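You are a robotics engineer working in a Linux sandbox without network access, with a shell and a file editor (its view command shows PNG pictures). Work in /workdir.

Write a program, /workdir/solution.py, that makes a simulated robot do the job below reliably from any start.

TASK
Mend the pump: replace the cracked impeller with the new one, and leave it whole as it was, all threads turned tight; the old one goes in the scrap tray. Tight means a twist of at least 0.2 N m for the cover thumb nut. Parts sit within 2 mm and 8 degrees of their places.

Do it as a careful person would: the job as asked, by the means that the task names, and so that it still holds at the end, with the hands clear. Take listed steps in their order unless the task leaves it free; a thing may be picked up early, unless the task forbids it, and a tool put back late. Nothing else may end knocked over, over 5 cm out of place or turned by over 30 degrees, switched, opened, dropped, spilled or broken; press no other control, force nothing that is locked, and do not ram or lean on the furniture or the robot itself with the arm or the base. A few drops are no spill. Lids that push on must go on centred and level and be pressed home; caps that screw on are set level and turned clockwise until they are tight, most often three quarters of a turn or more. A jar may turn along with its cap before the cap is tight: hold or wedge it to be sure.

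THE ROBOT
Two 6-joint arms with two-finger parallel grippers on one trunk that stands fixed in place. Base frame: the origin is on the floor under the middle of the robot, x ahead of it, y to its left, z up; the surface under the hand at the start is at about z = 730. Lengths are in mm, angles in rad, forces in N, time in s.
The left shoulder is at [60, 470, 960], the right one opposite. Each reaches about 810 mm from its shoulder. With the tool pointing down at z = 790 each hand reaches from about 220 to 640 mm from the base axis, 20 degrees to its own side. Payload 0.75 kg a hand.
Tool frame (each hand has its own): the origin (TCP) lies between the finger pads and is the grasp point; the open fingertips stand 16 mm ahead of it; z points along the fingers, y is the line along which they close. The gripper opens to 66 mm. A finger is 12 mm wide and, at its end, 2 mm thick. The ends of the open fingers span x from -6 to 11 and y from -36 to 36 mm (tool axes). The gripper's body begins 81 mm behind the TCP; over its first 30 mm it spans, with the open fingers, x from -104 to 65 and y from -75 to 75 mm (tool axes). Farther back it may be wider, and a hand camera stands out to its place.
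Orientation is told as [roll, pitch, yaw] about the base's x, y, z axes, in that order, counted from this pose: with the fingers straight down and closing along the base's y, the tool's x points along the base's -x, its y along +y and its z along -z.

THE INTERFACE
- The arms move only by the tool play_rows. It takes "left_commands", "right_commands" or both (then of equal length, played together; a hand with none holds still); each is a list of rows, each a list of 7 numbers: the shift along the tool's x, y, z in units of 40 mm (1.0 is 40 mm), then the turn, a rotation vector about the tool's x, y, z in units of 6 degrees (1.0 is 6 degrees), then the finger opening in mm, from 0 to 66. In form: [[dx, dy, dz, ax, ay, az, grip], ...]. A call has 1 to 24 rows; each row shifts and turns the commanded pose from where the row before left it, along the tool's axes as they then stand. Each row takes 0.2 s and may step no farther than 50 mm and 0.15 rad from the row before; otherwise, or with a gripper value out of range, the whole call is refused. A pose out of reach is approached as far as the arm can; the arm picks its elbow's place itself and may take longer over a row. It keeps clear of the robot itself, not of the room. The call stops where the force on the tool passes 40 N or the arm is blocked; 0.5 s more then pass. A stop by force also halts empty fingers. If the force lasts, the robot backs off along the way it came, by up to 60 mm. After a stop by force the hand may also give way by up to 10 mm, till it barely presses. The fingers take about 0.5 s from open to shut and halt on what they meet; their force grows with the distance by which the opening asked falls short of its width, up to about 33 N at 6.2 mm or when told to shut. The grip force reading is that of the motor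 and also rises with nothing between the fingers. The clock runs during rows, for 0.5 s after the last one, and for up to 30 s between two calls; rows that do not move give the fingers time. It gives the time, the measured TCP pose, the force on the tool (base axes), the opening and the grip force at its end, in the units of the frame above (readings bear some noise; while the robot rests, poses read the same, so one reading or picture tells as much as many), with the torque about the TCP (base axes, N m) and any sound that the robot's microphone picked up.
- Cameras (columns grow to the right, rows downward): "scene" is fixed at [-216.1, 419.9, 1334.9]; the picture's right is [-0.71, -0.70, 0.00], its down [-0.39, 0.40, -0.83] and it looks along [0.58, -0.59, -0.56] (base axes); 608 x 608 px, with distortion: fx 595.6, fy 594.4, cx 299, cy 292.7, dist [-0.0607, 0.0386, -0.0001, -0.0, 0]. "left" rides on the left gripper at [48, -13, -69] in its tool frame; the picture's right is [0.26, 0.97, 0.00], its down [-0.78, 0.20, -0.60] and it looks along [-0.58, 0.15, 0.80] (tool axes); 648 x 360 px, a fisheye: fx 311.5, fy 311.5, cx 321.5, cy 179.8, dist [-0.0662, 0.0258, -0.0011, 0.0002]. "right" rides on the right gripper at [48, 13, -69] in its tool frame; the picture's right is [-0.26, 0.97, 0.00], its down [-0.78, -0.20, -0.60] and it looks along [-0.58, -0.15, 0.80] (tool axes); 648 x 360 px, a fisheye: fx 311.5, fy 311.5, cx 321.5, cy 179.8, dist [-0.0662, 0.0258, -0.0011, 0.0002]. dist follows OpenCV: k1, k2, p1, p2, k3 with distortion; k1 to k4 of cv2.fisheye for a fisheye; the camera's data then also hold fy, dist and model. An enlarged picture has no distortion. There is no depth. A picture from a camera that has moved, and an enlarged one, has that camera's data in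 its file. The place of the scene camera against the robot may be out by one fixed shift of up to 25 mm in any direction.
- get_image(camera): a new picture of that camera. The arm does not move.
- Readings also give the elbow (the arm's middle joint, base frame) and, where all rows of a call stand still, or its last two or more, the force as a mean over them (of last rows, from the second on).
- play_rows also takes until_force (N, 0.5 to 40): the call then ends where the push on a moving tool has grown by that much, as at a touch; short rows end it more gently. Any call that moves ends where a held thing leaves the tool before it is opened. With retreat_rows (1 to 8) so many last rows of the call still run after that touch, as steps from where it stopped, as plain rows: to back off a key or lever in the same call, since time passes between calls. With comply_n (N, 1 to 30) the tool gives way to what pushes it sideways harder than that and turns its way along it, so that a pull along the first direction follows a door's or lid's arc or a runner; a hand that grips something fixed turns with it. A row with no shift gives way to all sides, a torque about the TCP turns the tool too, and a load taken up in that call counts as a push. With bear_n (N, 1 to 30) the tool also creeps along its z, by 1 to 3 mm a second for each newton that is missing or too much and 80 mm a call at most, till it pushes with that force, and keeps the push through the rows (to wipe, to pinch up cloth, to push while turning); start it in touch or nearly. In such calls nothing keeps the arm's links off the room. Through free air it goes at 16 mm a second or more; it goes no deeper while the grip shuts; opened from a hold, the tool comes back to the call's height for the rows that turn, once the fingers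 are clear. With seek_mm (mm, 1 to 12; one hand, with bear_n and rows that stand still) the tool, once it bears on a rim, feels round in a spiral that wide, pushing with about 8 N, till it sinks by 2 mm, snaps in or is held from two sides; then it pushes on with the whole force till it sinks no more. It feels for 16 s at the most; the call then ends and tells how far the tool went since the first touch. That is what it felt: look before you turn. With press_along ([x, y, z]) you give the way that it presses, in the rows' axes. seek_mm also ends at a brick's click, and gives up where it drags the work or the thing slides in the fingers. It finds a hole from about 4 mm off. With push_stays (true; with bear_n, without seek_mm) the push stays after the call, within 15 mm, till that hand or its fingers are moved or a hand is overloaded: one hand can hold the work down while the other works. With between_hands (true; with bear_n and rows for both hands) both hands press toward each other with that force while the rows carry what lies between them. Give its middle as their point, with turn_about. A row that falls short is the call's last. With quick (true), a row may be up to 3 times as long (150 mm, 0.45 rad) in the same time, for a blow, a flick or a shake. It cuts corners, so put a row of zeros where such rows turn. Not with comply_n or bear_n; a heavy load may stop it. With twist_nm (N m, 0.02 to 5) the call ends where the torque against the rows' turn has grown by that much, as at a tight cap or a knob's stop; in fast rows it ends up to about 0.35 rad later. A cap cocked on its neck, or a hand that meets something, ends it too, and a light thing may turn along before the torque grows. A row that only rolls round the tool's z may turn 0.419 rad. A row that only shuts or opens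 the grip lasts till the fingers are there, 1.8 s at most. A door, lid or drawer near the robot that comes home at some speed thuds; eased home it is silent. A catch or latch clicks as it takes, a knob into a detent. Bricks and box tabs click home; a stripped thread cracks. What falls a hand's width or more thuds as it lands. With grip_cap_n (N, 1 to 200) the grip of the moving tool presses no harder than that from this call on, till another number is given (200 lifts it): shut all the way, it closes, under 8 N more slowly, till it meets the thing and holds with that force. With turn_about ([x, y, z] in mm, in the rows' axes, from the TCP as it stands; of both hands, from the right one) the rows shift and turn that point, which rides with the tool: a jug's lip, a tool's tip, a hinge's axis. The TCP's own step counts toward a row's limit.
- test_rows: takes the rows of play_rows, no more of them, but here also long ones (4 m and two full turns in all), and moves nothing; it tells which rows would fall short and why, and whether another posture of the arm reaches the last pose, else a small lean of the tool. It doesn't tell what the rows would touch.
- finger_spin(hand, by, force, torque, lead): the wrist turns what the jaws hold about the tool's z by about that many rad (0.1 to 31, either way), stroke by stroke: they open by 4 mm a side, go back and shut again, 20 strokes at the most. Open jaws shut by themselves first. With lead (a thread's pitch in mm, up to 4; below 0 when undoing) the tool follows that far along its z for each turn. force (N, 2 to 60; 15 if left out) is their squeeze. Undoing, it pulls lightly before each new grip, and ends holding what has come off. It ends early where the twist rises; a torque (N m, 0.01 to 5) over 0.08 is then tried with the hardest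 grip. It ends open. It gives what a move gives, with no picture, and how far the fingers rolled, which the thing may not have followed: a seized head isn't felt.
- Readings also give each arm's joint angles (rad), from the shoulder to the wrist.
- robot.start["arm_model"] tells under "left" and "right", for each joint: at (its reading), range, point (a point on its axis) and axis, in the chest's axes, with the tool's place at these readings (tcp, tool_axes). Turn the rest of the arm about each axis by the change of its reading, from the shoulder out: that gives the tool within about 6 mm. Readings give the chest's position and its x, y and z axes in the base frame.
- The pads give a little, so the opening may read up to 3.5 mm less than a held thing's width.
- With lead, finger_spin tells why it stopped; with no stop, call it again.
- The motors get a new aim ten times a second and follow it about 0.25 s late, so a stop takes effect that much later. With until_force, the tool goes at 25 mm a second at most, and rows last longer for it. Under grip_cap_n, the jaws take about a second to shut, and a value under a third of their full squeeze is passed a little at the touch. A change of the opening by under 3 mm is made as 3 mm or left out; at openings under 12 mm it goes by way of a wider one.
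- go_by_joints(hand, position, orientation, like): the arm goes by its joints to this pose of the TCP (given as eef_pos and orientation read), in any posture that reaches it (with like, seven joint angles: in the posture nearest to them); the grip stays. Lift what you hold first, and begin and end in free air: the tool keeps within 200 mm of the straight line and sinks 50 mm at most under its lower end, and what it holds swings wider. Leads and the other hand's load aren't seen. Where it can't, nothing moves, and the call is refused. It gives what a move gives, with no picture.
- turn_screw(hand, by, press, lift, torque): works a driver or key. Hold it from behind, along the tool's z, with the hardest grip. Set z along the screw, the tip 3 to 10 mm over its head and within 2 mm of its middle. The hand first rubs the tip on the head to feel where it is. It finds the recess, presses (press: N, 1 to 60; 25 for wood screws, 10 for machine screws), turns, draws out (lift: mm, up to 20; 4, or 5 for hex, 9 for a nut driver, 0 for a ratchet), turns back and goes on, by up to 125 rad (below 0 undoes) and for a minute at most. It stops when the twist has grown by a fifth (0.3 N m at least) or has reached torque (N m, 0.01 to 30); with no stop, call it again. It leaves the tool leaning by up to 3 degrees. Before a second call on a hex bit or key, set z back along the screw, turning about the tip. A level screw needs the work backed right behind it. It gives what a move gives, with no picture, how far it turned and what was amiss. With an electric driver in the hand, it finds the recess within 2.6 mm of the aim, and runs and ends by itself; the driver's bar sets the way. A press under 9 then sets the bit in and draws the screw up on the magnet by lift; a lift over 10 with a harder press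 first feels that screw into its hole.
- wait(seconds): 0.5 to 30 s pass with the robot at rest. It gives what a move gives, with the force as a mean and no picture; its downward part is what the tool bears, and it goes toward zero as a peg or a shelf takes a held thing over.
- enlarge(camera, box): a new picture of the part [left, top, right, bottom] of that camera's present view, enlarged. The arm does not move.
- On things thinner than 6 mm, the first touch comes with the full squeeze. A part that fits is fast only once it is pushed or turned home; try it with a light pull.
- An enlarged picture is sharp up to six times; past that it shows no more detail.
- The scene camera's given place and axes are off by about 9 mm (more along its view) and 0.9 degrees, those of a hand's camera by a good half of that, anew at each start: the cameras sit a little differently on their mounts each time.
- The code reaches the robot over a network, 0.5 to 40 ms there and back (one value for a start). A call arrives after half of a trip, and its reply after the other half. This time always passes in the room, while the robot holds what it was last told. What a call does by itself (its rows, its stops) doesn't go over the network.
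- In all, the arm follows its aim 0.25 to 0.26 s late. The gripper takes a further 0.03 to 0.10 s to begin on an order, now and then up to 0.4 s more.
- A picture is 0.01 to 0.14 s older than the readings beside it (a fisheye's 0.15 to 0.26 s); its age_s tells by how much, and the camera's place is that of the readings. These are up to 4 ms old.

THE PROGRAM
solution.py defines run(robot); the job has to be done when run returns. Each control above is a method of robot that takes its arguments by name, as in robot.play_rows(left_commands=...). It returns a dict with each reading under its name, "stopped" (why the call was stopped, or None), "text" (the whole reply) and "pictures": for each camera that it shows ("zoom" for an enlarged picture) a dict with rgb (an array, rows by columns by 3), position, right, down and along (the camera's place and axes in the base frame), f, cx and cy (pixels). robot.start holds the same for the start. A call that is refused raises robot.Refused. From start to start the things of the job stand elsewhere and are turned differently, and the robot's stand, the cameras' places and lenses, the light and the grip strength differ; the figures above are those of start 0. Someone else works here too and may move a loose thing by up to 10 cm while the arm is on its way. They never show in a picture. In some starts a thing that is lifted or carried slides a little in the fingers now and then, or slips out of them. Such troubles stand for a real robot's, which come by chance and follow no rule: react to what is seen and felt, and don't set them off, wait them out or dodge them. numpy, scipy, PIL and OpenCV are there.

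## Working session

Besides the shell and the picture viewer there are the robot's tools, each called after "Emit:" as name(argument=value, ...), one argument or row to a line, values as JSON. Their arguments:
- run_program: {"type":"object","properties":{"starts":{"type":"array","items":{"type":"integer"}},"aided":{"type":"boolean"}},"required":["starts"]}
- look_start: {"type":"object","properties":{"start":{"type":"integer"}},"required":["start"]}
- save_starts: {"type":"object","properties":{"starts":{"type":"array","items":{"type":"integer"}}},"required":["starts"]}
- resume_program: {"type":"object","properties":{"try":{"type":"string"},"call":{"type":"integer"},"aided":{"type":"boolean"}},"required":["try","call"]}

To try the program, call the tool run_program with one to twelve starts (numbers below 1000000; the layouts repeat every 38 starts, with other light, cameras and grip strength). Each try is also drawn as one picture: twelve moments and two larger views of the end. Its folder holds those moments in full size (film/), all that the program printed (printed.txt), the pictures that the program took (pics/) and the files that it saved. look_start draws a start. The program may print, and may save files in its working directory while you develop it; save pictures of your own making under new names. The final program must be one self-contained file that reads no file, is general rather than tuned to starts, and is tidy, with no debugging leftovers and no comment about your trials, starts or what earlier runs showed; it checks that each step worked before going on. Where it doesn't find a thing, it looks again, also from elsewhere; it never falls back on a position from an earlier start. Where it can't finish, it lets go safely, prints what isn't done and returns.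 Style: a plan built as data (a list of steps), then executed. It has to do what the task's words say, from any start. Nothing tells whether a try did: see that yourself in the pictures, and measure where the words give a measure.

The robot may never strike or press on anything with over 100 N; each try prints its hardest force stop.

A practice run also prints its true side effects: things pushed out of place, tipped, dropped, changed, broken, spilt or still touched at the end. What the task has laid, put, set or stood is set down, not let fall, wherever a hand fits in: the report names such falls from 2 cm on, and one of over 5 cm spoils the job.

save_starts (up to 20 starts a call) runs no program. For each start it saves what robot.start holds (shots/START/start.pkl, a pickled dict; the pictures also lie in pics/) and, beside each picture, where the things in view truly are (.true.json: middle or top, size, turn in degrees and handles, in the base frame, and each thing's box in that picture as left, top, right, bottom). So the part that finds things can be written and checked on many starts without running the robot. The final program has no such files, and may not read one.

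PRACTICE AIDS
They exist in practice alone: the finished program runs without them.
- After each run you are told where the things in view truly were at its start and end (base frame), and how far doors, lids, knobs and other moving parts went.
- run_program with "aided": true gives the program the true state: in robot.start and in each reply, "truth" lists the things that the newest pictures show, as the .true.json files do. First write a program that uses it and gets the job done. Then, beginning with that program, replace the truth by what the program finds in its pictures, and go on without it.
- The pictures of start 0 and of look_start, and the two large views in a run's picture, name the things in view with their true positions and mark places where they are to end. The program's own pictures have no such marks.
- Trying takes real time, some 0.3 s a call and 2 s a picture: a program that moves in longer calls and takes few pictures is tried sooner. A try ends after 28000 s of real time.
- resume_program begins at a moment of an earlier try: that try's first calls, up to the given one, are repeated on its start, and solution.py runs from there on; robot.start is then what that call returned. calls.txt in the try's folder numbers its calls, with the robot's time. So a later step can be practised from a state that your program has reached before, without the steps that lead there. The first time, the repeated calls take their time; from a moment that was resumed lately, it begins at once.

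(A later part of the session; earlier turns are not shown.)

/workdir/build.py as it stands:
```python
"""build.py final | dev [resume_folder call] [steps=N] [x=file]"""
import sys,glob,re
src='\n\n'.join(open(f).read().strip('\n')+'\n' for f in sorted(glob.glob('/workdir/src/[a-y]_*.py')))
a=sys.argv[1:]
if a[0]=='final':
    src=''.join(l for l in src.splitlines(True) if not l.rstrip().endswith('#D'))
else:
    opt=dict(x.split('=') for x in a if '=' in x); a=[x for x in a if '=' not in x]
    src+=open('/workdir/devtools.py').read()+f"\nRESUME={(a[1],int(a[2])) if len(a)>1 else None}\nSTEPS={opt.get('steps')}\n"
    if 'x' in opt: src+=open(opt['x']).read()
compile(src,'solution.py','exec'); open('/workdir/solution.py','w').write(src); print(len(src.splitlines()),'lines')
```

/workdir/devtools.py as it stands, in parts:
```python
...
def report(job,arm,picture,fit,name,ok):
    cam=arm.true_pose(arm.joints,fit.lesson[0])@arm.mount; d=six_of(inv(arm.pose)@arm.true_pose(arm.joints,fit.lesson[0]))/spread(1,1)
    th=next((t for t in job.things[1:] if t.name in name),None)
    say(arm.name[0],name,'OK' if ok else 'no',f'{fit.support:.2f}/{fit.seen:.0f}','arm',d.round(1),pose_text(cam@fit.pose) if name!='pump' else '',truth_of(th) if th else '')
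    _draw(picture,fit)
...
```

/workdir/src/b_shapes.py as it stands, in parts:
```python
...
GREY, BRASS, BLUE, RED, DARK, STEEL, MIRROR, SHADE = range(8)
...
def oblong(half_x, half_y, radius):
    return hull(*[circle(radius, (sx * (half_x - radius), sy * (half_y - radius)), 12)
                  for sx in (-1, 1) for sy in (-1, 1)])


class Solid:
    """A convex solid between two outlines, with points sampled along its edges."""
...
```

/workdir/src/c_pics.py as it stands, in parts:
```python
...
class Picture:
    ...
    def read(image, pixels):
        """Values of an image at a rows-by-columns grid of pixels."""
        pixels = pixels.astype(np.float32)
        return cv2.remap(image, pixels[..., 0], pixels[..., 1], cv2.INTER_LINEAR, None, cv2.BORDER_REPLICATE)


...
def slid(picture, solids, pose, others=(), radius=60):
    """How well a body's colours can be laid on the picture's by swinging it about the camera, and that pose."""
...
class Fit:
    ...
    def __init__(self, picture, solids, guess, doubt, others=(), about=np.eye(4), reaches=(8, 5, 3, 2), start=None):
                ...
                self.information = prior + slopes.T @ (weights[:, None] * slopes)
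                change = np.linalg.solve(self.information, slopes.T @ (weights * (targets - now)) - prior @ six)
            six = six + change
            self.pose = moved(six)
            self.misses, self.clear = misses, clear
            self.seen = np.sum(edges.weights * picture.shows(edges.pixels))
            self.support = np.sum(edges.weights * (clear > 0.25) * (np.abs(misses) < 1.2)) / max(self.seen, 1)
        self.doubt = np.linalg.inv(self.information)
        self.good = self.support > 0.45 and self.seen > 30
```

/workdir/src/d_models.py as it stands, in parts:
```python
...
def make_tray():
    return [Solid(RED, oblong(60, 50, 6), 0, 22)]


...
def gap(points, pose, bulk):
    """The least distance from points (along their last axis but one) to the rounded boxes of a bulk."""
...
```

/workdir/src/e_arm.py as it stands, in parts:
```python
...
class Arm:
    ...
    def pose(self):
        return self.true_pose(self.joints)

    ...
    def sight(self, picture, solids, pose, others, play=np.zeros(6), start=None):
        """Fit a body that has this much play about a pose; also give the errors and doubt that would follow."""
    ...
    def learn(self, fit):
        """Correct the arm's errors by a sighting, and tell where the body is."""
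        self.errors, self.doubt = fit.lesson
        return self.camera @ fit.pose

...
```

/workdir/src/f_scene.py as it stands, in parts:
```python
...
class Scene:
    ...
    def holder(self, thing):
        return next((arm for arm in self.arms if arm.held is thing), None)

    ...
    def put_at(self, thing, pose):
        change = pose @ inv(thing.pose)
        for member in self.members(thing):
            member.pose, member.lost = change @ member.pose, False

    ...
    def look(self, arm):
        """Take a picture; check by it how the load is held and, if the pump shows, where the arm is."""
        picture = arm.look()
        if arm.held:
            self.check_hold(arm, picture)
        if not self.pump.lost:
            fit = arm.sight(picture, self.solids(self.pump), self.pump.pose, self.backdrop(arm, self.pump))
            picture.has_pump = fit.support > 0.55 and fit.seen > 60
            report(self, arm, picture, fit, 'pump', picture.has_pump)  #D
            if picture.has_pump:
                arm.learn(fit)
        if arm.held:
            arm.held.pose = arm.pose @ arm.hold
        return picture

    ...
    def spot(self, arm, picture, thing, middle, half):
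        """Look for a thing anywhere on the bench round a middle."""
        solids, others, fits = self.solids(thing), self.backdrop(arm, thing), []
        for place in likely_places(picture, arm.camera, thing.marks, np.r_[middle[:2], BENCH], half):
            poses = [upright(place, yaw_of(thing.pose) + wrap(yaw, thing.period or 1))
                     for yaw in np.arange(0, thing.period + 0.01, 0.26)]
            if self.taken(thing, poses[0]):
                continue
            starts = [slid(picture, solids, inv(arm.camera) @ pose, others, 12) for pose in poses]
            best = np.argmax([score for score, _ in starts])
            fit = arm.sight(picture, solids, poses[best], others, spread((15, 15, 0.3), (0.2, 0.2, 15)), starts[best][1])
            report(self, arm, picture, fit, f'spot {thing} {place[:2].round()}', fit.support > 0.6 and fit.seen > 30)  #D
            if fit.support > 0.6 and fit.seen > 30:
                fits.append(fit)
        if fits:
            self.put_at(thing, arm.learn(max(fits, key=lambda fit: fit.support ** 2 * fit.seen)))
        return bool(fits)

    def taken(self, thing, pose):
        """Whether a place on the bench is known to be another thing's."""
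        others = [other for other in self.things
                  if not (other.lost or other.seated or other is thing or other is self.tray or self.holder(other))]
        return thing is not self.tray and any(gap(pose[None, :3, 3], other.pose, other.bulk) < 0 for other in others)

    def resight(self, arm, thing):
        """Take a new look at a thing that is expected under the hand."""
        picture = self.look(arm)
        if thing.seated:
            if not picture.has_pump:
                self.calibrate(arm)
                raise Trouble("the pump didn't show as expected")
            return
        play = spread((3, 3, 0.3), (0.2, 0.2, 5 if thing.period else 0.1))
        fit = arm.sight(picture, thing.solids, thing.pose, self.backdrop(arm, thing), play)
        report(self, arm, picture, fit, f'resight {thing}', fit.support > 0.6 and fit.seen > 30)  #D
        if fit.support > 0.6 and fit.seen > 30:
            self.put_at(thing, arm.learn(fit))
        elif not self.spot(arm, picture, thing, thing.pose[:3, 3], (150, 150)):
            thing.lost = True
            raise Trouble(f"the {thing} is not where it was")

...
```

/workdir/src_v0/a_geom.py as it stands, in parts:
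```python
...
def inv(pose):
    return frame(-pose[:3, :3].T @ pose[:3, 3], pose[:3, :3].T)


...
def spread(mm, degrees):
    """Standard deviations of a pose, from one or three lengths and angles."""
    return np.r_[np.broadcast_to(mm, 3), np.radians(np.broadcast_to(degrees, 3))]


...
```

```bash
cd /workdir; python - <<'E'
def sub(f,a,b):
    s=open(f).read(); assert s.count(a)==1,(f,a,s.count(a)); open(f,'w').write(s.replace(a,b))
sub('src/d_models.py',"Solid(RED, oblong(60, 50, 6), 0, 22)","Solid(RED, oblong(57.5, 47.5, 6), 0, 22, oblong(60, 50, 6))")
f='src/f_scene.py'
s=open(f).read()
a=s.index("            if self.taken(thing, poses[0])"); b=s.index("    def resight")
s=s[:a]+'''            starts = [slid(picture, solids, inv(arm.camera) @ pose, others, 12) for pose in poses]
            best = np.argmax([score for score, _ in starts])
            fit = arm.sight(picture, solids, poses[best], others, spread((15, 15, 0.3), (0.2, 0.2, 15)), starts[best][1])
            report(self, arm, picture, fit, f'spot {thing} {place[:2].round()}', fit.sure)  #D
            if fit.sure and not self.taken(thing, arm.camera @ fit.pose):
                fits.append(fit)
        if fits:
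            self.put_at(thing, arm.learn(max(fits, key=lambda fit: fit.support ** 2 * fit.seen)))
        return bool(fits)

    def taken(self, thing, pose):
        """Whether a thing in this pose would stand in another's place."""
        others = [other for other in self.things
                  if not (other.lost or other.seated or other is thing or self.tray in (other, thing) or self.holder(other))]
        return any(gap(pose[None, :3, 3], other.pose, other.bulk) < 3 for other in others)

'''+s[b:]
s=s.replace("fit.support > 0.6 and fit.seen > 30","fit.sure").replace("picture.has_pump = fit.support > 0.55 and fit.seen > 60","picture.has_pump = fit.sure")
open(f,'w').write(s)
sub('src/c_pics.py',"        self.good = self.support > 0.45 and self.seen > 30\n","        self.good = self.support > 0.45 and self.seen > 30\n        self.sure = self.support > 0.58 and self.seen > 55\n")
E
python build.py dev
```

```text
1479 lines
```

Emit:
run_program(
  starts=[0,1,7],
  aided=true,
)

```text
start 0: the program ran to its end; ended at 845 s after 556 calls; force stops 0; side effects: none; picture: runs/022_start0/film.png
truly, at the start (base frame, mm): new impeller middle [271.0, -202.0, 752.0], turned 128.0 degrees; pump cover middle [350.0, 45.0, 821.0], turned -90.0 degrees; cover thumb nut middle [350.0, 99.0, 822.0], turned -90.0 degrees; cover thumb nut middle [350.0, -9.0, 822.0], turned -90.0 degrees; pump scrap top [340.0, 195.0, 734.0], turned -90.0 degrees; scrap tray middle [340.0, 195.0, 741.0], turned -90.0 degrees; leaflet middle [639.0, 18.0, 856.0], turned -82.0 degrees; black lead boot middle [425.0, -381.0, 754.0], turned 0.0 degrees; black coil lead middle [540.0, -381.0, 752.0]
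truly, at the end (base frame, mm): pump cover middle [350.0, 46.0, 821.0], turned -90.0 degrees; cover thumb nut middle [350.0, 99.0, 822.0], turned -75.0 degrees; cover thumb nut middle [350.0, -9.0, 822.0], turned -30.0 degrees; cracked impeller middle [341.0, 194.0, 756.0], turned -75.0 degrees; pump scrap top [340.0, 195.0, 734.0], turned -90.0 degrees; black lead boot middle [425.0, -381.0, 754.0], turned 0.0 degrees; red lead boot middle [425.0, -443.0, 754.0], turned 0.0 degrees; red lead boot middle [425.0, -505.0, 754.0], turned 0.0 degrees; scrap tray middle [340.0, 195.0, 741.0], turned -90.0 degrees; black coil lead middle [540.0, -381.0, 752.0]; red spark plug lead middle [558.0, -443.0, 750.0]; red spark plug lead middle [558.0, -505.0, 750.0]
The pump is mended.

start 1: the program ran to its end; ended at 400 s after 234 calls; force stops 0; side effects: pump worn is still touched; picture: runs/022_start1/film.png
truly, at the start (base frame, mm): new impeller middle [301.0, -92.0, 752.0], turned 128.0 degrees; pump cover middle [450.0, -5.0, 821.0], turned -90.0 degrees; cover thumb nut middle [450.0, 49.0, 822.0], turned -90.0 degrees; cover thumb nut middle [450.0, -59.0, 822.0], turned -90.0 degrees; pump scrap top [427.0, 122.0, 734.0], turned -88.0 degrees; scrap tray middle [427.0, 122.0, 741.0], turned -88.0 degrees
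truly, at the end (base frame, mm): new impeller middle [301.0, -92.0, 752.0], turned 128.0 degrees; pump cover middle [373.0, -168.0, 741.0], turned -90.0 degrees; cover thumb nut middle [313.0, 38.0, 737.0], turned 128.0 degrees; cover thumb nut middle [463.0, -154.0, 737.0], turned 129.0 degrees; cracked impeller middle [385.0, 121.0, 870.0], turned -88.0 degrees; pump scrap top [427.0, 122.0, 734.0], turned -88.0 degrees; scrap tray middle [427.0, 122.0, 741.0], turned -88.0 degrees; black lead boot middle [525.0, -431.0, 754.0], turned 0.0 degrees; leaflet middle [736.0, -41.0, 856.0], turned -100.0 degrees; red lead boot middle [525.0, -493.0, 754.0], turned 0.0 degrees; red lead boot middle [525.0, -555.0, 754.0], turned 0.0 degrees
Trying to put the cracked impeller in the scrap tray: the scrap tray is not where it was.
Trying to put the cracked impeller in the scrap tray: the scrap tray is not where it was.
Trying to put the cracked impeller in the scrap tray: the scrap tray is not where it was.
Trying to put the cracked impeller in the scrap tray: the scrap tray is not where it was.
Trying to put the cracked impeller in the scrap tray: the scrap tray is not where it was.
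Not done: put the cracked impeller in the scrap tray; fit the new impeller; fit the cover; screw the left thumb nut on tight; screw the right thumb nut on tight; move the hands clear.

start 7: the program ran to its end; ended at 688 s after 363 calls; force stops 0; side effects: none; picture: runs/022_start7/film.png
truly, at the start (base frame, mm): new impeller middle [315.0, -167.0, 752.0], turned -31.0 degrees; pump cover middle [450.0, -105.0, 821.0], turned -90.0 degrees; cover thumb nut middle [450.0, -51.0, 822.0], turned -90.0 degrees; cover thumb nut middle [450.0, -159.0, 822.0], turned -90.0 degrees; pump scrap top [486.0, 41.0, 734.0], turned -52.0 degrees; scrap tray middle [486.0, 41.0, 741.0], turned -52.0 degrees; black lead boot middle [525.0, -531.0, 754.0], turned 0.0 degrees
truly, at the end (base frame, mm): new impeller middle [315.0, -167.0, 752.0], turned -31.0 degrees; pump cover middle [414.0, -255.0, 741.0], turned -150.0 degrees; cover thumb nut middle [313.0, -60.0, 737.0], turned 160.0 degrees; cover thumb nut middle [520.0, -239.0, 737.0], turned 61.0 degrees; cracked impeller middle [449.0, -108.0, 826.0], turned -98.0 degrees; pump scrap top [486.0, 41.0, 734.0], turned -52.0 degrees; scrap tray middle [486.0, 41.0, 741.0], turned -52.0 degrees; black lead boot middle [525.0, -531.0, 754.0], turned 0.0 degrees; red lead boot middle [525.0, -593.0, 754.0], turned 0.0 degrees
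Trying to put the cracked impeller in the scrap tray: the cracked impeller is no longer in the fingers.
Trying to put the cracked impeller in the scrap tray: the cracked impeller can't be found.
Trying to put the cracked impeller in the scrap tray: the cracked impeller can't be found.
Trying to put the cracked impeller in the scrap tray: the cracked impeller can't be found.
Trying to put the cracked impeller in the scrap tray: the cracked impeller can't be found.
Not done: put the cracked impeller in the scrap tray; fit the new impeller; fit the cover; screw the left thumb nut on tight; screw the right thumb nut on tight; move the hands clear.
```

```bash
cd /workdir; grep -v "settled\|spot .* no " runs/022_start0/dev.txt | sed 's/F=\[.*open=/open=/; s/ lag=.*//' | cut -c1-190 | sed -n '12,215p'
```

```text
[33 75s] r spot new impeller [ 268. -198.] OK 0.86/164 arm [-0.   0.  -0.2  0.   0.  -0. ] (267.8,-197.5,730.0 y-21.9 t0.0) T(271,-202,752 y-142 t0)
[33 75s] DONE find the pump, the new impeller and the scrap tray cpu 31.9
[38 88s] l pump OK 0.63/422 arm [-1.   0.1  0.7  0.3 -0.2  0.2]  
[41 90s] l pump OK 0.82/422 arm [-0.3  0.6  0.1  0.2 -0.   0. ]  
[43 94s] grip left thumb nut open=24.8 ff=33.4
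[44 97s] stroke 0.0 -0.02 T(350,99,823 y-40 t0) open=24.8 ff=33.4
[47 103s] grip left thumb nut open=24.5 ff=32.6
[48 106s] stroke 0.89 -0.03 T(350,99,824 y-80 t0) open=24.5 ff=32.9
[51 111s] grip left thumb nut open=24.1 ff=33.1
[52 115s] stroke 1.78 -0.0 T(350,99,825 y-120 t0) open=24.1 ff=33.2
[55 120s] grip left thumb nut open=24.8 ff=32.2
[56 124s] stroke 2.67 -0.04 T(350,99,826 y-159 t0) open=24.8 ff=33.3
[59 129s] grip left thumb nut open=24.5 ff=33.0
[60 133s] stroke 3.57 -0.02 T(350,99,826 y159 t0) open=24.5 ff=33.1
[64 139s] grip left thumb nut open=24.1 ff=33.5
[65 143s] stroke 4.46 -0.01 T(350,99,827 y120 t0) open=24.1 ff=33.1
[68 148s] grip left thumb nut open=24.8 ff=33.5
[69 152s] stroke 5.35 0.03 T(350,99,828 y80 t0) open=24.8 ff=33.0
[72 157s] grip left thumb nut open=24.8 ff=32.7
[73 161s] stroke 6.24 0.04 T(350,99,828 y42 t0) open=24.8 ff=32.9
[74 162s] pull 4.65 T(349,99,833 y43 t0) open=24.8 ff=33.4
[78 166s] l hold left thumb nut 0.77/159 waist [ 0.3 -0.  10.5] change [-0.   0.2  0.1] (344.7,105.8,844.0 y0.0 t0.8) T(348,101,850 y43 t1) open 24.8
[78 166s] l pump OK 0.67/141 arm [-0.1 -0.  -0.   0.1 -0.1  0. ]  
[78 166s] DONE unscrew the left thumb nut cpu 33.14
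[78 166s] choose left thumb nut 4.08 ('left', array([431.46, 245.17, 730.  ]))
[82 173s] l hold left thumb nut 0.74/158 waist [ 0.2 -0.1 10.3] change [ 0. -1.  0.] (431.1,243.4,756.1 y-90.0 t0.8) T(435,238,761 y-47 t1) open 24.8
[82 173s] l pump no 0.00/0 arm [0. 0. 0. 0. 0. 0.]  
[84 176s] down left thumb nut 2.15 open=24.8 ff=33.2
[88 180s] l pump no 0.00/0 arm [0. 0. 0. 0. 0. 0.]  
[88 180s] l resight left thumb nut OK 0.90/157 arm [ 0.1 -0.   0.3  0.   0.   0. ] (432.8,242.7,730.0 y-90.3 t0.0) T(436,237,737 y-48 t0)
[88 180s] DONE lay the left thumb nut aside cpu 33.77
[93 189s] r pump OK 0.71/316 arm [-0.6 -0.3 -0.3 -0.2 -0.4  0.1]  
[96 192s] r pump OK 0.79/314 arm [ 0.3 -0.1  0.4 -0.1 -0.1  0. ]  
[102 200s] grip right thumb nut open=24.1 ff=32.0
[103 203s] stroke 0.0 0.01 T(350,-9,823 y-39 t0) open=24.1 ff=32.6
[106 209s] grip right thumb nut open=24.8 ff=32.6
[107 212s] stroke 0.89 -0.04 T(350,-9,824 y-78 t0) open=24.8 ff=32.9
[110 218s] grip right thumb nut open=24.5 ff=33.0
[111 221s] stroke 1.78 -0.0 T(350,-9,825 y-121 t0) open=24.1 ff=32.5
[116 229s] grip right thumb nut open=24.1 ff=32.8
[117 233s] stroke 2.67 -0.03 T(350,-9,826 y-159 t0) open=24.1 ff=33.3
[121 239s] grip right thumb nut open=24.8 ff=33.0
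[122 243s] stroke 3.57 -0.05 T(350,-9,826 y161 t0) open=24.8 ff=33.1
[126 250s] grip right thumb nut open=24.8 ff=32.7
[127 253s] stroke 4.46 -0.07 T(350,-9,827 y120 t0) open=24.8 ff=32.7
[130 259s] grip right thumb nut open=24.1 ff=32.9
[131 262s] stroke 5.35 -0.04 T(350,-9,828 y81 t1) open=24.1 ff=32.5
[137 272s] grip right thumb nut open=24.8 ff=33.5
[138 275s] stroke 6.24 0.01 T(350,-9,828 y42 t1) open=24.8 ff=33.0
[139 276s] pull 4.33 T(350,-9,832 y43 t1) open=24.8 ff=33.1
[143 280s] r hold right thumb nut 0.91/156 waist [ 0.7 -0.3 12.1] change [-0.1  0.6 -0.4] (343.1,-8.9,837.1 y0.4 t1.5) T(347,-14,845 y43 t3) open 24.8
[143 280s] r pump OK 0.77/180 arm [-0.5  0.2  0.2 -0.2 -0.2  0.1]  
[143 280s] DONE unscrew the right thumb nut cpu 34.87
[143 280s] choose right thumb nut 1.95 ('right', array([416.46, -84.83, 730.  ]))
[149 291s] r hold right thumb nut 0.73/157 waist [ 1.1 -0.2 11. ] change [ 0.1 -1.7  0. ] (415.7,-84.0,762.8 y-179.8 t1.7) T(419,-88,768 y-137 t2) open 24.8
[149 291s] r pump OK 0.77/85 arm [ 0.8 -1.3 -0.1  0.2 -0.  -0. ]  
[151 295s] down right thumb nut 1.15 open=24.8 ff=32.9
[155 299s] r pump OK 0.80/59 arm [ 0.  -0.2 -0.   0.  -0.  -0. ]  
[155 299s] r resight right thumb nut OK 0.83/154 arm [ 0.  -0.  -0.1  0.  -0.   0. ] (416.6,-82.1,730.0 y179.7 t0.0) T(420,-85,737 y-138 t0)
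[155 299s] DONE lay the right thumb nut aside cpu 35.75
[155 299s] choose cover 7.45 ('right', array([ 341.46, -114.83,  730.  ]))
[159 304s] r pump OK 0.89/181 arm [-0.5  0.4 -0.1 -0.2 -0.1  0. ]  
[162 307s] r pump OK 0.83/238 arm [-0.5  0.6  0.1 -0.2 -0.   0.1]  
[164 311s] grip cover open=29.6 ff=32.4
[168 316s] r hold cover 0.77/175 waist [ 2.7 -0.1  9.9] change [-0.   0.8  0.7] (344.9,48.6,838.7 y-0.8 t2.5) T(348,43,849 y0 t1) open 29.6
[168 316s] r pump no 0.45/81 arm [ 0.2 -0.   0.   0.   0.1 -0. ]  
[168 316s] choose cover 4.92 ('right', array([ 341.46, -114.83,  730.  ]))
[173 322s] r hold cover 0.82/175 waist [ 3.4 -0.1  9.9] change [-0.3 -0.9 -0.7] (341.1,-116.2,755.6 y30.6 t1.1) T(345,-119,764 y31 t2) open 29.6
[173 322s] r pump no 0.45/382 arm [ 0.3  0.8  0.8 -0.2  0.1 -0.1]  
[175 326s] down cover 2.06 open=29.6 ff=33.1
[179 330s] r pump no 0.52/409 arm [ 0.5  0.8  0.5 -0.3  0.1 -0.1]  
[179 330s] r resight cover OK 1.00/142 arm [-0.1  0.1  1.3 -0.1 -0.  -0. ] (343.9,-110.7,730.1 y30.2 t0.0) T(347,-114,741 y30 t0)
[179 330s] DONE lay the cover aside cpu 38.85
[179 330s] choose cracked impeller 3.6 ('left', array([335.96, 199.51, 733.91]))
[184 340s] l pump OK 0.78/711 arm [-0.6  0.2  0.2  0.5 -0.1 -0.1]  
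[187 343s] l pump OK 0.78/764 arm [-0.2 -0.3  0.3  0.2 -0.  -0.1]  
[191 348s] grip cracked impeller open=16.0 ff=33.0
[195 354s] l hold cracked impeller 0.73/241 waist [ 2.1 -0.1 11. ] change [-0.3 -1.2 -0.2] (345.2,52.4,835.3 y0.1 t0.3) T(349,48,858 y0 t0) open 16.3
[195 354s] l pump OK 0.74/524 arm [ 0.1  0.2  0.   0.  -0.  -0. ]  
[195 354s] choose cracked impeller 3.75 ('left', array([335.96, 199.51, 733.91]))
[199 358s] l hold cracked impeller 0.71/241 waist [ 2.2 -0.1 11. ] change [-0.1 -0.3  0. ] (334.3,197.0,850.4 y14.5 t0.5) T(337,192,871 y14 t0) open 16.3
[199 358s] l pump OK 0.81/103 arm [ 0.6  0.1  0.3 -0.1  0.2  0.1]  
[199 358s] l resight scrap tray OK 0.99/76 arm [-0.1 -0.1  0.5  0.  -0.   0. ] (336.0,201.7,730.0 y0.0 t0.0) T(340,195,741 y0 t0)
[202 362s] l hold cracked impeller 0.74/243 waist [ 2.1 -0.1 10.5] change [0.1 0.6 0. ] (337.0,200.7,761.8 y14.8 t0.2) T(341,195,783 y15 t1) open 16.3
[202 362s] l pump OK 0.80/85 arm [ 0.9  0.4  0.3 -0.1  0.1  0.1]  
[204 365s] down cracked impeller 1.19 open=16.3 ff=32.8
[208 369s] l pump OK 0.91/95 arm [ 0.  -0.   0.2 -0.   0.1  0. ]  
[208 369s] l resight cracked impeller OK 0.83/241 arm [ 0.1 -0.   0.3  0.  -0.1 -0. ] (336.9,201.1,734.1 y14.8 t0.0) T(341,194,756 y15 t0)
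[208 369s] DONE put the cracked impeller in the scrap tray cpu 42.68
[208 369s] choose new impeller 6.36 ('right', array([346.46,  50.17, 782.  ]))
[214 381s] r pump no 0.79/18 arm [-0.3  0.6  0.3 -0.2 -0.  -0.3]  
[214 381s] r resight new impeller OK 0.81/236 arm [-0.1  0.   0.1  0.   0.1 -0. ] (268.0,-198.1,730.0 y-22.2 t0.0) T(271,-202,752 y-142 t0)
[217 384s] r pump no 0.96/45 arm [-0.6  1.1  0.2 -0.2 -0.  -0.3]  
[217 384s] r resight new impeller OK 0.87/281 arm [-0.  -0.1  0.6 -0.  -0.1 -0. ] (267.9,-198.1,730.1 y-22.3 t0.0) T(271,-202,752 y-142 t0)
[222 393s] grip new impeller open=17.0 ff=2.6
[226 398s] r hold new impeller 0.63/229 waist [-0.7 -0.7 13.9] change [-0.9  2.8 -1.8] (270.5,-197.5,844.7 y-19.7 t3.1) T(274,-204,869 y-141 t1) open 16.7
[226 398s] r pump no 0.97/28 arm [-0.   0.6  0.4 -0.2  0.1 -0.1]  
[226 398s] choose new impeller 3.58 ('right', array([346.46,  50.17, 782.  ]))
[230 404s] r hold new impeller 0.55/227 waist [-1.1 -0.7 14.9] change [-0.1  1.3 -1.6] (345.4,48.1,821.5 y-58.4 t2.2) T(346,42,847 y179 t3) open 16.3
[230 404s] r pump OK 0.62/386 arm [-0.6  0.3  0.4 -0.3 -0.1  0. ]  
[237 414s]   lower 31.43 [-0.05  0.71 31.43  0.24  0.08 -0.21] T(347,42,839 y178 t4) open=16.3 ff=1.8
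[238 416s]   lower 28.33 [-0.03  0.7  28.33  0.24  0.08 -0.2 ] T(348,42,836 y178 t4) open=16.3 ff=2.0
[239 417s]   lower 27.0 [-0.14  0.72 27.    0.15  0.01 -0.2 ] T(347,42,835 y178 t4) open=16.3 ff=2.4
[240 419s]   lower 24.14 [-0.36  1.11 24.14  0.35  0.03 -0.23] T(348,43,832 y178 t4) open=16.3 ff=2.0
[241 420s]   lower 23.87 [-0.59  1.28 23.87  0.44  0.1  -0.12] T(348,43,832 y178 t4) open=16.3 ff=2.5
[242 421s]   lower 20.02 [-0.52  1.29 20.02  0.31 -0.01 -0.12] T(348,43,828 y178 t4) open=16.3 ff=2.9
[243 423s]   lower 18.63 [-0.26  1.4  18.63  0.35  0.03 -0.12] T(349,43,827 y178 t6) open=16.7 ff=4.0
[244 424s]   lower 16.33 [-0.2   1.09 16.33  0.32  0.07 -0.21] T(349,43,824 y178 t6) open=17.3 ff=5.9
[245 426s]   lower 15.15 [-0.24  1.55 15.15  0.44  0.1  -0.11] T(349,43,823 y178 t6) open=17.3 ff=6.2
[246 427s]   lower 13.58 [-0.39  1.45 13.58  0.53  0.18 -0.22] T(349,43,822 y178 t6) open=17.3 ff=7.0
[247 428s]   lower 13.67 [-0.51  1.51 13.67  0.42  0.3  -0.18] T(349,43,822 y178 t6) open=17.3 ff=6.4
[248 430s]   lower 14.35 [-0.44  1.62 14.35  0.41  0.14 -0.15] T(349,43,822 y178 t6) open=17.3 ff=6.2
[250 430s] r hold new impeller 0.51/241 waist [ 0.6 -0.5 12. ] change [-0.4 -3.9  1.6] (347.0,51.4,798.5 y-61.6 t4.3) T(349,43,822 y178 t6) open 17.3
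[250 430s] r pump OK 0.94/367 arm [ 0.1  0.1  0.4 -0.1  0.  -0. ]  
[253 435s] r hold new impeller 0.68/269 waist [ 1.6 -0.3 10.5] change [ 0.3 -1.6  0.3] (346.2,51.1,818.5 y-61.7 t5.7) T(349,43,841 y178 t6) open 17.3
[253 435s] r pump OK 0.70/331 arm [-0.2 -0.1  0.  -0.   0.  -0. ]  
[259 443s]   lower 26.44 [-0.51 -0.7  26.44 -0.15  0.01  0.06] T(349,44,832 y-180 t1) open=17.3 ff=6.4
[260 444s]   lower 22.18 [-0.42 -0.48 22.18  0.1   0.09 -0.01] T(349,44,827 y-180 t1) open=17.3 ff=6.0
[261 446s]   lower 21.92 [-1.12  0.93 21.92  0.31  0.29 -0.41] T(350,45,827 y-180 t1) open=17.3 ff=7.2
[262 447s]   lower 17.39 [-0.77  0.28 17.39  0.22  0.05 -0.09] T(350,45,822 y-180 t1) open=17.3 ff=6.3
[263 448s]   lower 14.89 [-0.65  0.35 14.89  0.26  0.08  0.03] T(350,45,820 y-180 t1) open=17.3 ff=6.6
[264 450s]   lower 11.45 [-0.18 -0.23 11.45  0.09 -0.07  0.03] T(349,45,816 y-180 t1) open=17.3 ff=6.4
[265 451s]   lower 8.47 [-0.22 -0.17  8.47  0.18  0.    0.09] T(349,45,814 y-180 t2) open=17.3 ff=6.7
[266 453s]   lower 6.68 [-1.1   0.73  6.68  0.3   0.12  0.03] T(350,45,812 y-180 t1) open=17.7 ff=3.6
[267 454s]   lower 3.09 [-0.47  0.37  3.09  0.3   0.12  0.04] T(350,45,808 y-180 t1) open=17.7 ff=3.7
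[268 456s]   lower -0.5 [-0.31  0.16 -0.5  -0.11 -0.1  -0.06] T(350,45,805 y-180 t1) open=17.7 ff=3.4
[269 457s]   lower -1.35 [-0.1   1.07 -1.35  0.21 -0.04 -0.09] T(350,45,804 y-180 t0) open=17.7 ff=4.4
[270 459s]   lower -1.31 [-0.16  1.3  -1.31  0.38  0.11  0.03] T(350,45,804 y-180 t0) open=17.7 ff=3.8
[272 460s] r hold new impeller 0.35/160 waist [ 1.6 -0.2 10.3] change [-0.  -0.2 -0.1] (347.5,50.9,781.0 y-59.9 t0.6) T(350,45,804 y-180 t0) open 17.7
[272 460s] r pump OK 0.94/355 arm [ 0.   0.3  0.1 -0.  -0.   0. ]  
[276 465s] r pump OK 0.78/705 arm [-0.1  0.   0.1 -0.  -0.1 -0.1]  
[276 465s] r seated new impeller [-0.04 -0.23  0.61  0.07  0.17 -0.4 ] OK 0.62/262 arm [-0.  0.  0.  0.  0. -0.] (346.2,50.1,782.6 y-60.4 t0.2) T(350,45,804 y179 t0)
[276 465s] DONE fit the new impeller cpu 52.66
[276 465s] choose cover 5.41 ('right', array([346.46,  50.17, 810.  ]))
[281 471s] r pump OK 0.66/336 arm [ 0.7  0.6 -0.2 -0.2  0.  -0.1]  
[281 471s] r resight cover OK 0.95/135 arm [ 0.  -0.   0.1 -0.  -0.  -0. ] (343.0,-111.1,730.2 y30.2 t0.0) T(347,-114,741 y30 t0)
[284 475s] r pump OK 0.66/432 arm [0.2 0.1 0.2 0.  0.  0. ]  
[284 475s] r resight cover OK 0.89/172 arm [-0.  -0.   0.1 -0.  -0.   0. ] (343.1,-111.3,730.2 y30.3 t0.1) T(347,-114,741 y30 t0)
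[289 481s] grip cover open=29.6 ff=32.4
[293 486s] r hold cover 0.78/168 waist [ 2.3 -0.1 10.3] change [-0.  -0.4  0.2] (341.5,-116.6,841.5 y30.1 t1.4) T(345,-120,852 y30 t1) open 29.6
[293 486s] r pump no 0.52/277 arm [-0.2  0.3 -0.2 -0.  -0.1 -0.1]  
[293 486s] choose cover 2.87 ('right', array([346.46,  50.17, 810.  ]))
[297 491s] r hold cover 0.78/161 waist [ 2.2 -0.1 10.3] change [-0.   0.7  0. ] (296.0,77.8,846.0 y-0.5 t1.2) T(299,73,857 y-1 t1) open 29.6
[297 491s] r pump no 0.33/780 arm [-0.4  0.3 -0.1  0.  -0.1  0. ]  
[301 495s] r hold cover 0.75/180 waist [ 2.4 -0.1 10.4] change [-0.2 -0.3 -0.5] (346.8,50.4,839.2 y0.2 t0.4) T(350,46,850 y0 t0) open 29.6
[301 495s] r pump no 0.03/474 arm [-0.   0.1  0.  -0.  -0.   0. ]  
[304 500s]   lower 17.64 [ 0.26  0.36 17.64  0.17  0.17 -0.21] T(350,46,838 y-1 t0) open=29.6 ff=33.1
[305 501s]   lower 16.84 [ 0.05  0.66 16.84  0.17  0.17 -0.21] T(350,46,837 y-1 t0) open=29.6 ff=32.7
[306 503s]   lower 16.74 [ 0.25  0.75 16.74  0.17  0.17 -0.21] T(350,46,837 y-1 t0) open=29.6 ff=33.1
[308 504s] r hold cover 0.83/177 waist [ 2.2 -0.1 10.2] change [0.1 0.6 0.7] (346.7,50.9,826.9 y-0.8 t0.6) T(350,46,837 y-1 t0) open 29.6
[308 504s] r pump no 0.53/89 arm [-0.2 -0.  -0.1 -0.1  0.  -0. ]  
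[311 507s] r hold cover 0.85/178 waist [ 2.2 -0.1 10. ] change [0.  0.3 0.3] (346.7,50.9,834.0 y-1.1 t1.2) T(351,46,844 y-1 t0) open 29.6
[311 507s] r pump no 0.73/52 arm [-0.2  0.  -0.1 -0.1 -0.   0. ]  
[314 511s]   lower 16.98 [-0.15  0.08 16.98  0.12  0.07 -0.03] T(350,46,837 y0 t1) open=29.6 ff=32.9
[315 512s]   lower 14.78 [-0.35 -0.33 14.78  0.12  0.07 -0.03] T(350,45,835 y0 t1) open=29.6 ff=33.0
[316 514s]   lower 13.47 [-0.06  0.16 13.47  0.12  0.07 -0.03] T(350,46,834 y0 t1) open=29.6 ff=32.9
[317 515s]   lower 11.31 [-0.02  0.12 11.31  0.32 -0.05 -0.03] T(350,46,832 y0 t1) open=29.6 ff=32.7
[318 516s]   lower 10.97 [ 0.43  0.25 10.97  0.13  0.08 -0.43] T(350,46,831 y0 t1) open=29.6 ff=33.4
[319 518s]   lower 8.99 [ 0.05  0.17  8.99  0.23  0.01 -0.2 ] T(350,46,829 y0 t1) open=29.6 ff=32.2
[320 519s]   lower 8.59 [-0.05  0.17  8.59  0.22  0.01 -0.08] T(350,46,829 y0 t1) open=29.6 ff=33.3
[321 520s]   lower 6.47 [0.13 0.21 6.47 0.12 0.06 0.03] T(350,46,827 y0 t1) open=29.6 ff=33.1
[322 522s]   lower 6.17 [0.13 0.21 6.17 0.12 0.06 0.03] T(350,46,826 y0 t1) open=29.6 ff=33.1
[323 523s]   lower 4.4 [ 0.15  0.28  4.4   0.34 -0.    0.05] T(350,46,825 y0 t1) open=29.6 ff=32.8
[324 524s]   lower 4.05 [ 0.53  0.42  4.05  0.24  0.39 -0.35] T(350,46,824 y0 t1) open=29.6 ff=33.0
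[325 526s]   lower 2.36 [ 0.08  0.2   2.36  0.18  0.17 -0.23] T(350,46,823 y0 t1) open=29.6 ff=32.7
[326 527s]   lower 1.86 [ 0.08  0.2   1.86  0.18  0.17 -0.23] T(350,46,822 y0 t1) open=29.6 ff=32.7
[327 529s]   lower 0.9 [ 0.22  0.27  0.9   0.38  0.05 -0.28] T(350,46,821 y0 t0) open=29.6 ff=33.0
[329 530s] r hold cover 0.80/154 waist [ 2.5 -0.1 10.1] change [ 0.2  0.9 -0.2] (346.5,50.0,810.6 y-0.1 t0.6) T(350,46,821 y0 t0) open 29.6
[329 530s] r pump no 0.27/175 arm [-0.3 -0.1 -0.1 -0.1  0.  -0. ]  
[333 534s] r pump OK 0.92/185 arm [ 0.2  0.   0.6 -0.1 -0.1  0.1]  
[333 534s] r seated cover [-0.03 -0.08  0.15  0.17  0.3   0.16] OK 0.97/123 arm [-0.  0.  0.  0.  0. -0.] (346.4,50.1,810.1 y0.2 t0.3) T(350,46,821 y0 t0)
[333 534s] DONE fit the cover cpu 58.19
[333 534s] choose left thumb nut 0.44 ('left', False)
[338 543s] l pump no 0.00/0 arm [0. 0. 0. 0. 0. 0.]  
[338 543s] l resight left thumb nut OK 0.96/157 arm [-0.1 -0.  -0.3 -0.  -0.  -0. ] (431.7,242.7,730.0 y-90.3 t0.0) T(436,237,737 y-48 t0)
[341 546s] l pump no 0.00/0 arm [0. 0. 0. 0. 0. 0.]  
[341 546s] l resight left thumb nut OK 0.79/159 arm [ 0.  -0.   0.1  0.   0.   0. ] (432.0,243.2,730.0 y-90.3 t0.0) T(436,237,737 y-48 t0)
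[347 554s] grip left thumb nut open=24.8 ff=33.0
[351 559s] l hold left thumb nut 0.81/165 waist [0.5 0.1 9.1] change [ 0.   0.6 -0.1] (425.8,245.7,841.7 y-90.2 t2.1) T(430,240,848 y-48 t2) open 24.8
[351 559s] l pump no 0.00/0 arm [0. 0. 0. 0. 0. 0.]  
[351 559s] choose left thumb nut 0.0 ('left', False)
[356 566s] l hold left thumb nut 0.81/163 waist [0.5 0.1 9.2] change [-0.  -0.6 -0.1] (348.3,102.5,841.4 y4.1 t0.4) T(352,97,848 y46 t0) open 24.8
[356 566s] l pump OK 0.61/244 arm [ 0.   0.8 -0.4  0.3 -0.1  0.1]  
[360 571s]   lower 12.68 [ 1.05 -0.47 12.68 -0.18 -0.31 -0.14] T(352,99,834 y46 t1) open=24.8 ff=32.9
[361 572s]   lower 12.6 [ 1.19 -0.52 12.6  -0.33 -0.45 -0.03] T(352,98,834 y46 t1) open=24.8 ff=32.9
[363 574s] l hold left thumb nut 0.86/162 waist [0.6 0.1 9.1] change [-0.1  0.2  0. ] (347.9,103.6,827.7 y3.9 t0.7) T(352,98,834 y46 t1) open 24.8
[363 574s] l pump OK 0.67/188 arm [ 0.2  0.3  0.2  0.1 -0.   0. ]  
[366 576s] l hold left thumb nut 0.82/162 waist [0.6 0.1 9. ] change [-0.  0.  0.] (345.7,104.0,831.7 y3.9 t0.3) T(350,99,839 y46 t1) open 24.8
[366 576s] l pump OK 0.65/159 arm [-0.3 -0.3 -0.2  0.1 -0.1 -0. ]  
[370 581s]   lower 12.54 [ 1.48 -0.89 12.54 -0.36 -0.55  0.19] T(352,98,834 y47 t1) open=24.8 ff=33.2
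[371 583s]   lower 12.62 [ 0.99 -1.14 12.62 -0.3  -0.25  0.31] T(351,98,834 y47 t1) open=24.8 ff=33.5
[372 584s]   lower 12.35 [ 1.23 -1.32 12.35 -0.56 -0.41  0.31] T(351,97,834 y47 t1) open=24.8 ff=32.9
[374 585s] l hold left thumb nut 0.87/161 waist [0.6 0.1 9. ] change [-0.  -1.3 -0.1] (347.8,103.0,827.4 y4.4 t0.5) T(352,97,834 y47 t1) open 24.8
[374 585s] l pump OK 0.63/171 arm [ 0.2  0.4 -0.   0.   0.1  0. ]  
[377 588s] l hold left thumb nut 0.82/160 waist [ 0.9 -0.   8.6] change [-0.1  0.2  0.1] (346.2,103.9,832.0 y4.0 t0.8) T(350,99,838 y46 t1) open 24.8
[377 588s] l pump OK 0.69/157 arm [-0.1 -0.1 -0.2  0.1 -0.   0. ]  
[385 598s]   lower 12.32 [-0.24 -0.71 12.32 -0.3  -0.12  0.06] T(351,99,833 y46 t1) open=24.8 ff=33.1
[386 599s]   lower 8.6 [-1.02 -0.64  8.6  -0.18  0.14  0.06] T(350,99,830 y46 t1) open=24.8 ff=33.0
[387 600s]   lower 7.2 [-0.88 -0.35  7.2  -0.16  0.03  0.06] T(350,99,828 y46 t0) open=24.8 ff=33.1
[388 602s]   lower 7.21 [-0.78 -0.47  7.21 -0.21  0.02  0.06] T(350,99,828 y46 t0) open=24.8 ff=32.7
[389 605s] screw 5.11 0.02 T(350,99,827 y85 t0) open=24.8 ff=33.3
[394 613s] grip left thumb nut open=24.8 ff=33.3
[395 617s] screw 4.22 0.09 T(350,99,826 y126 t0) open=24.5 ff=33.4
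[400 625s] grip left thumb nut open=24.1 ff=33.3
```

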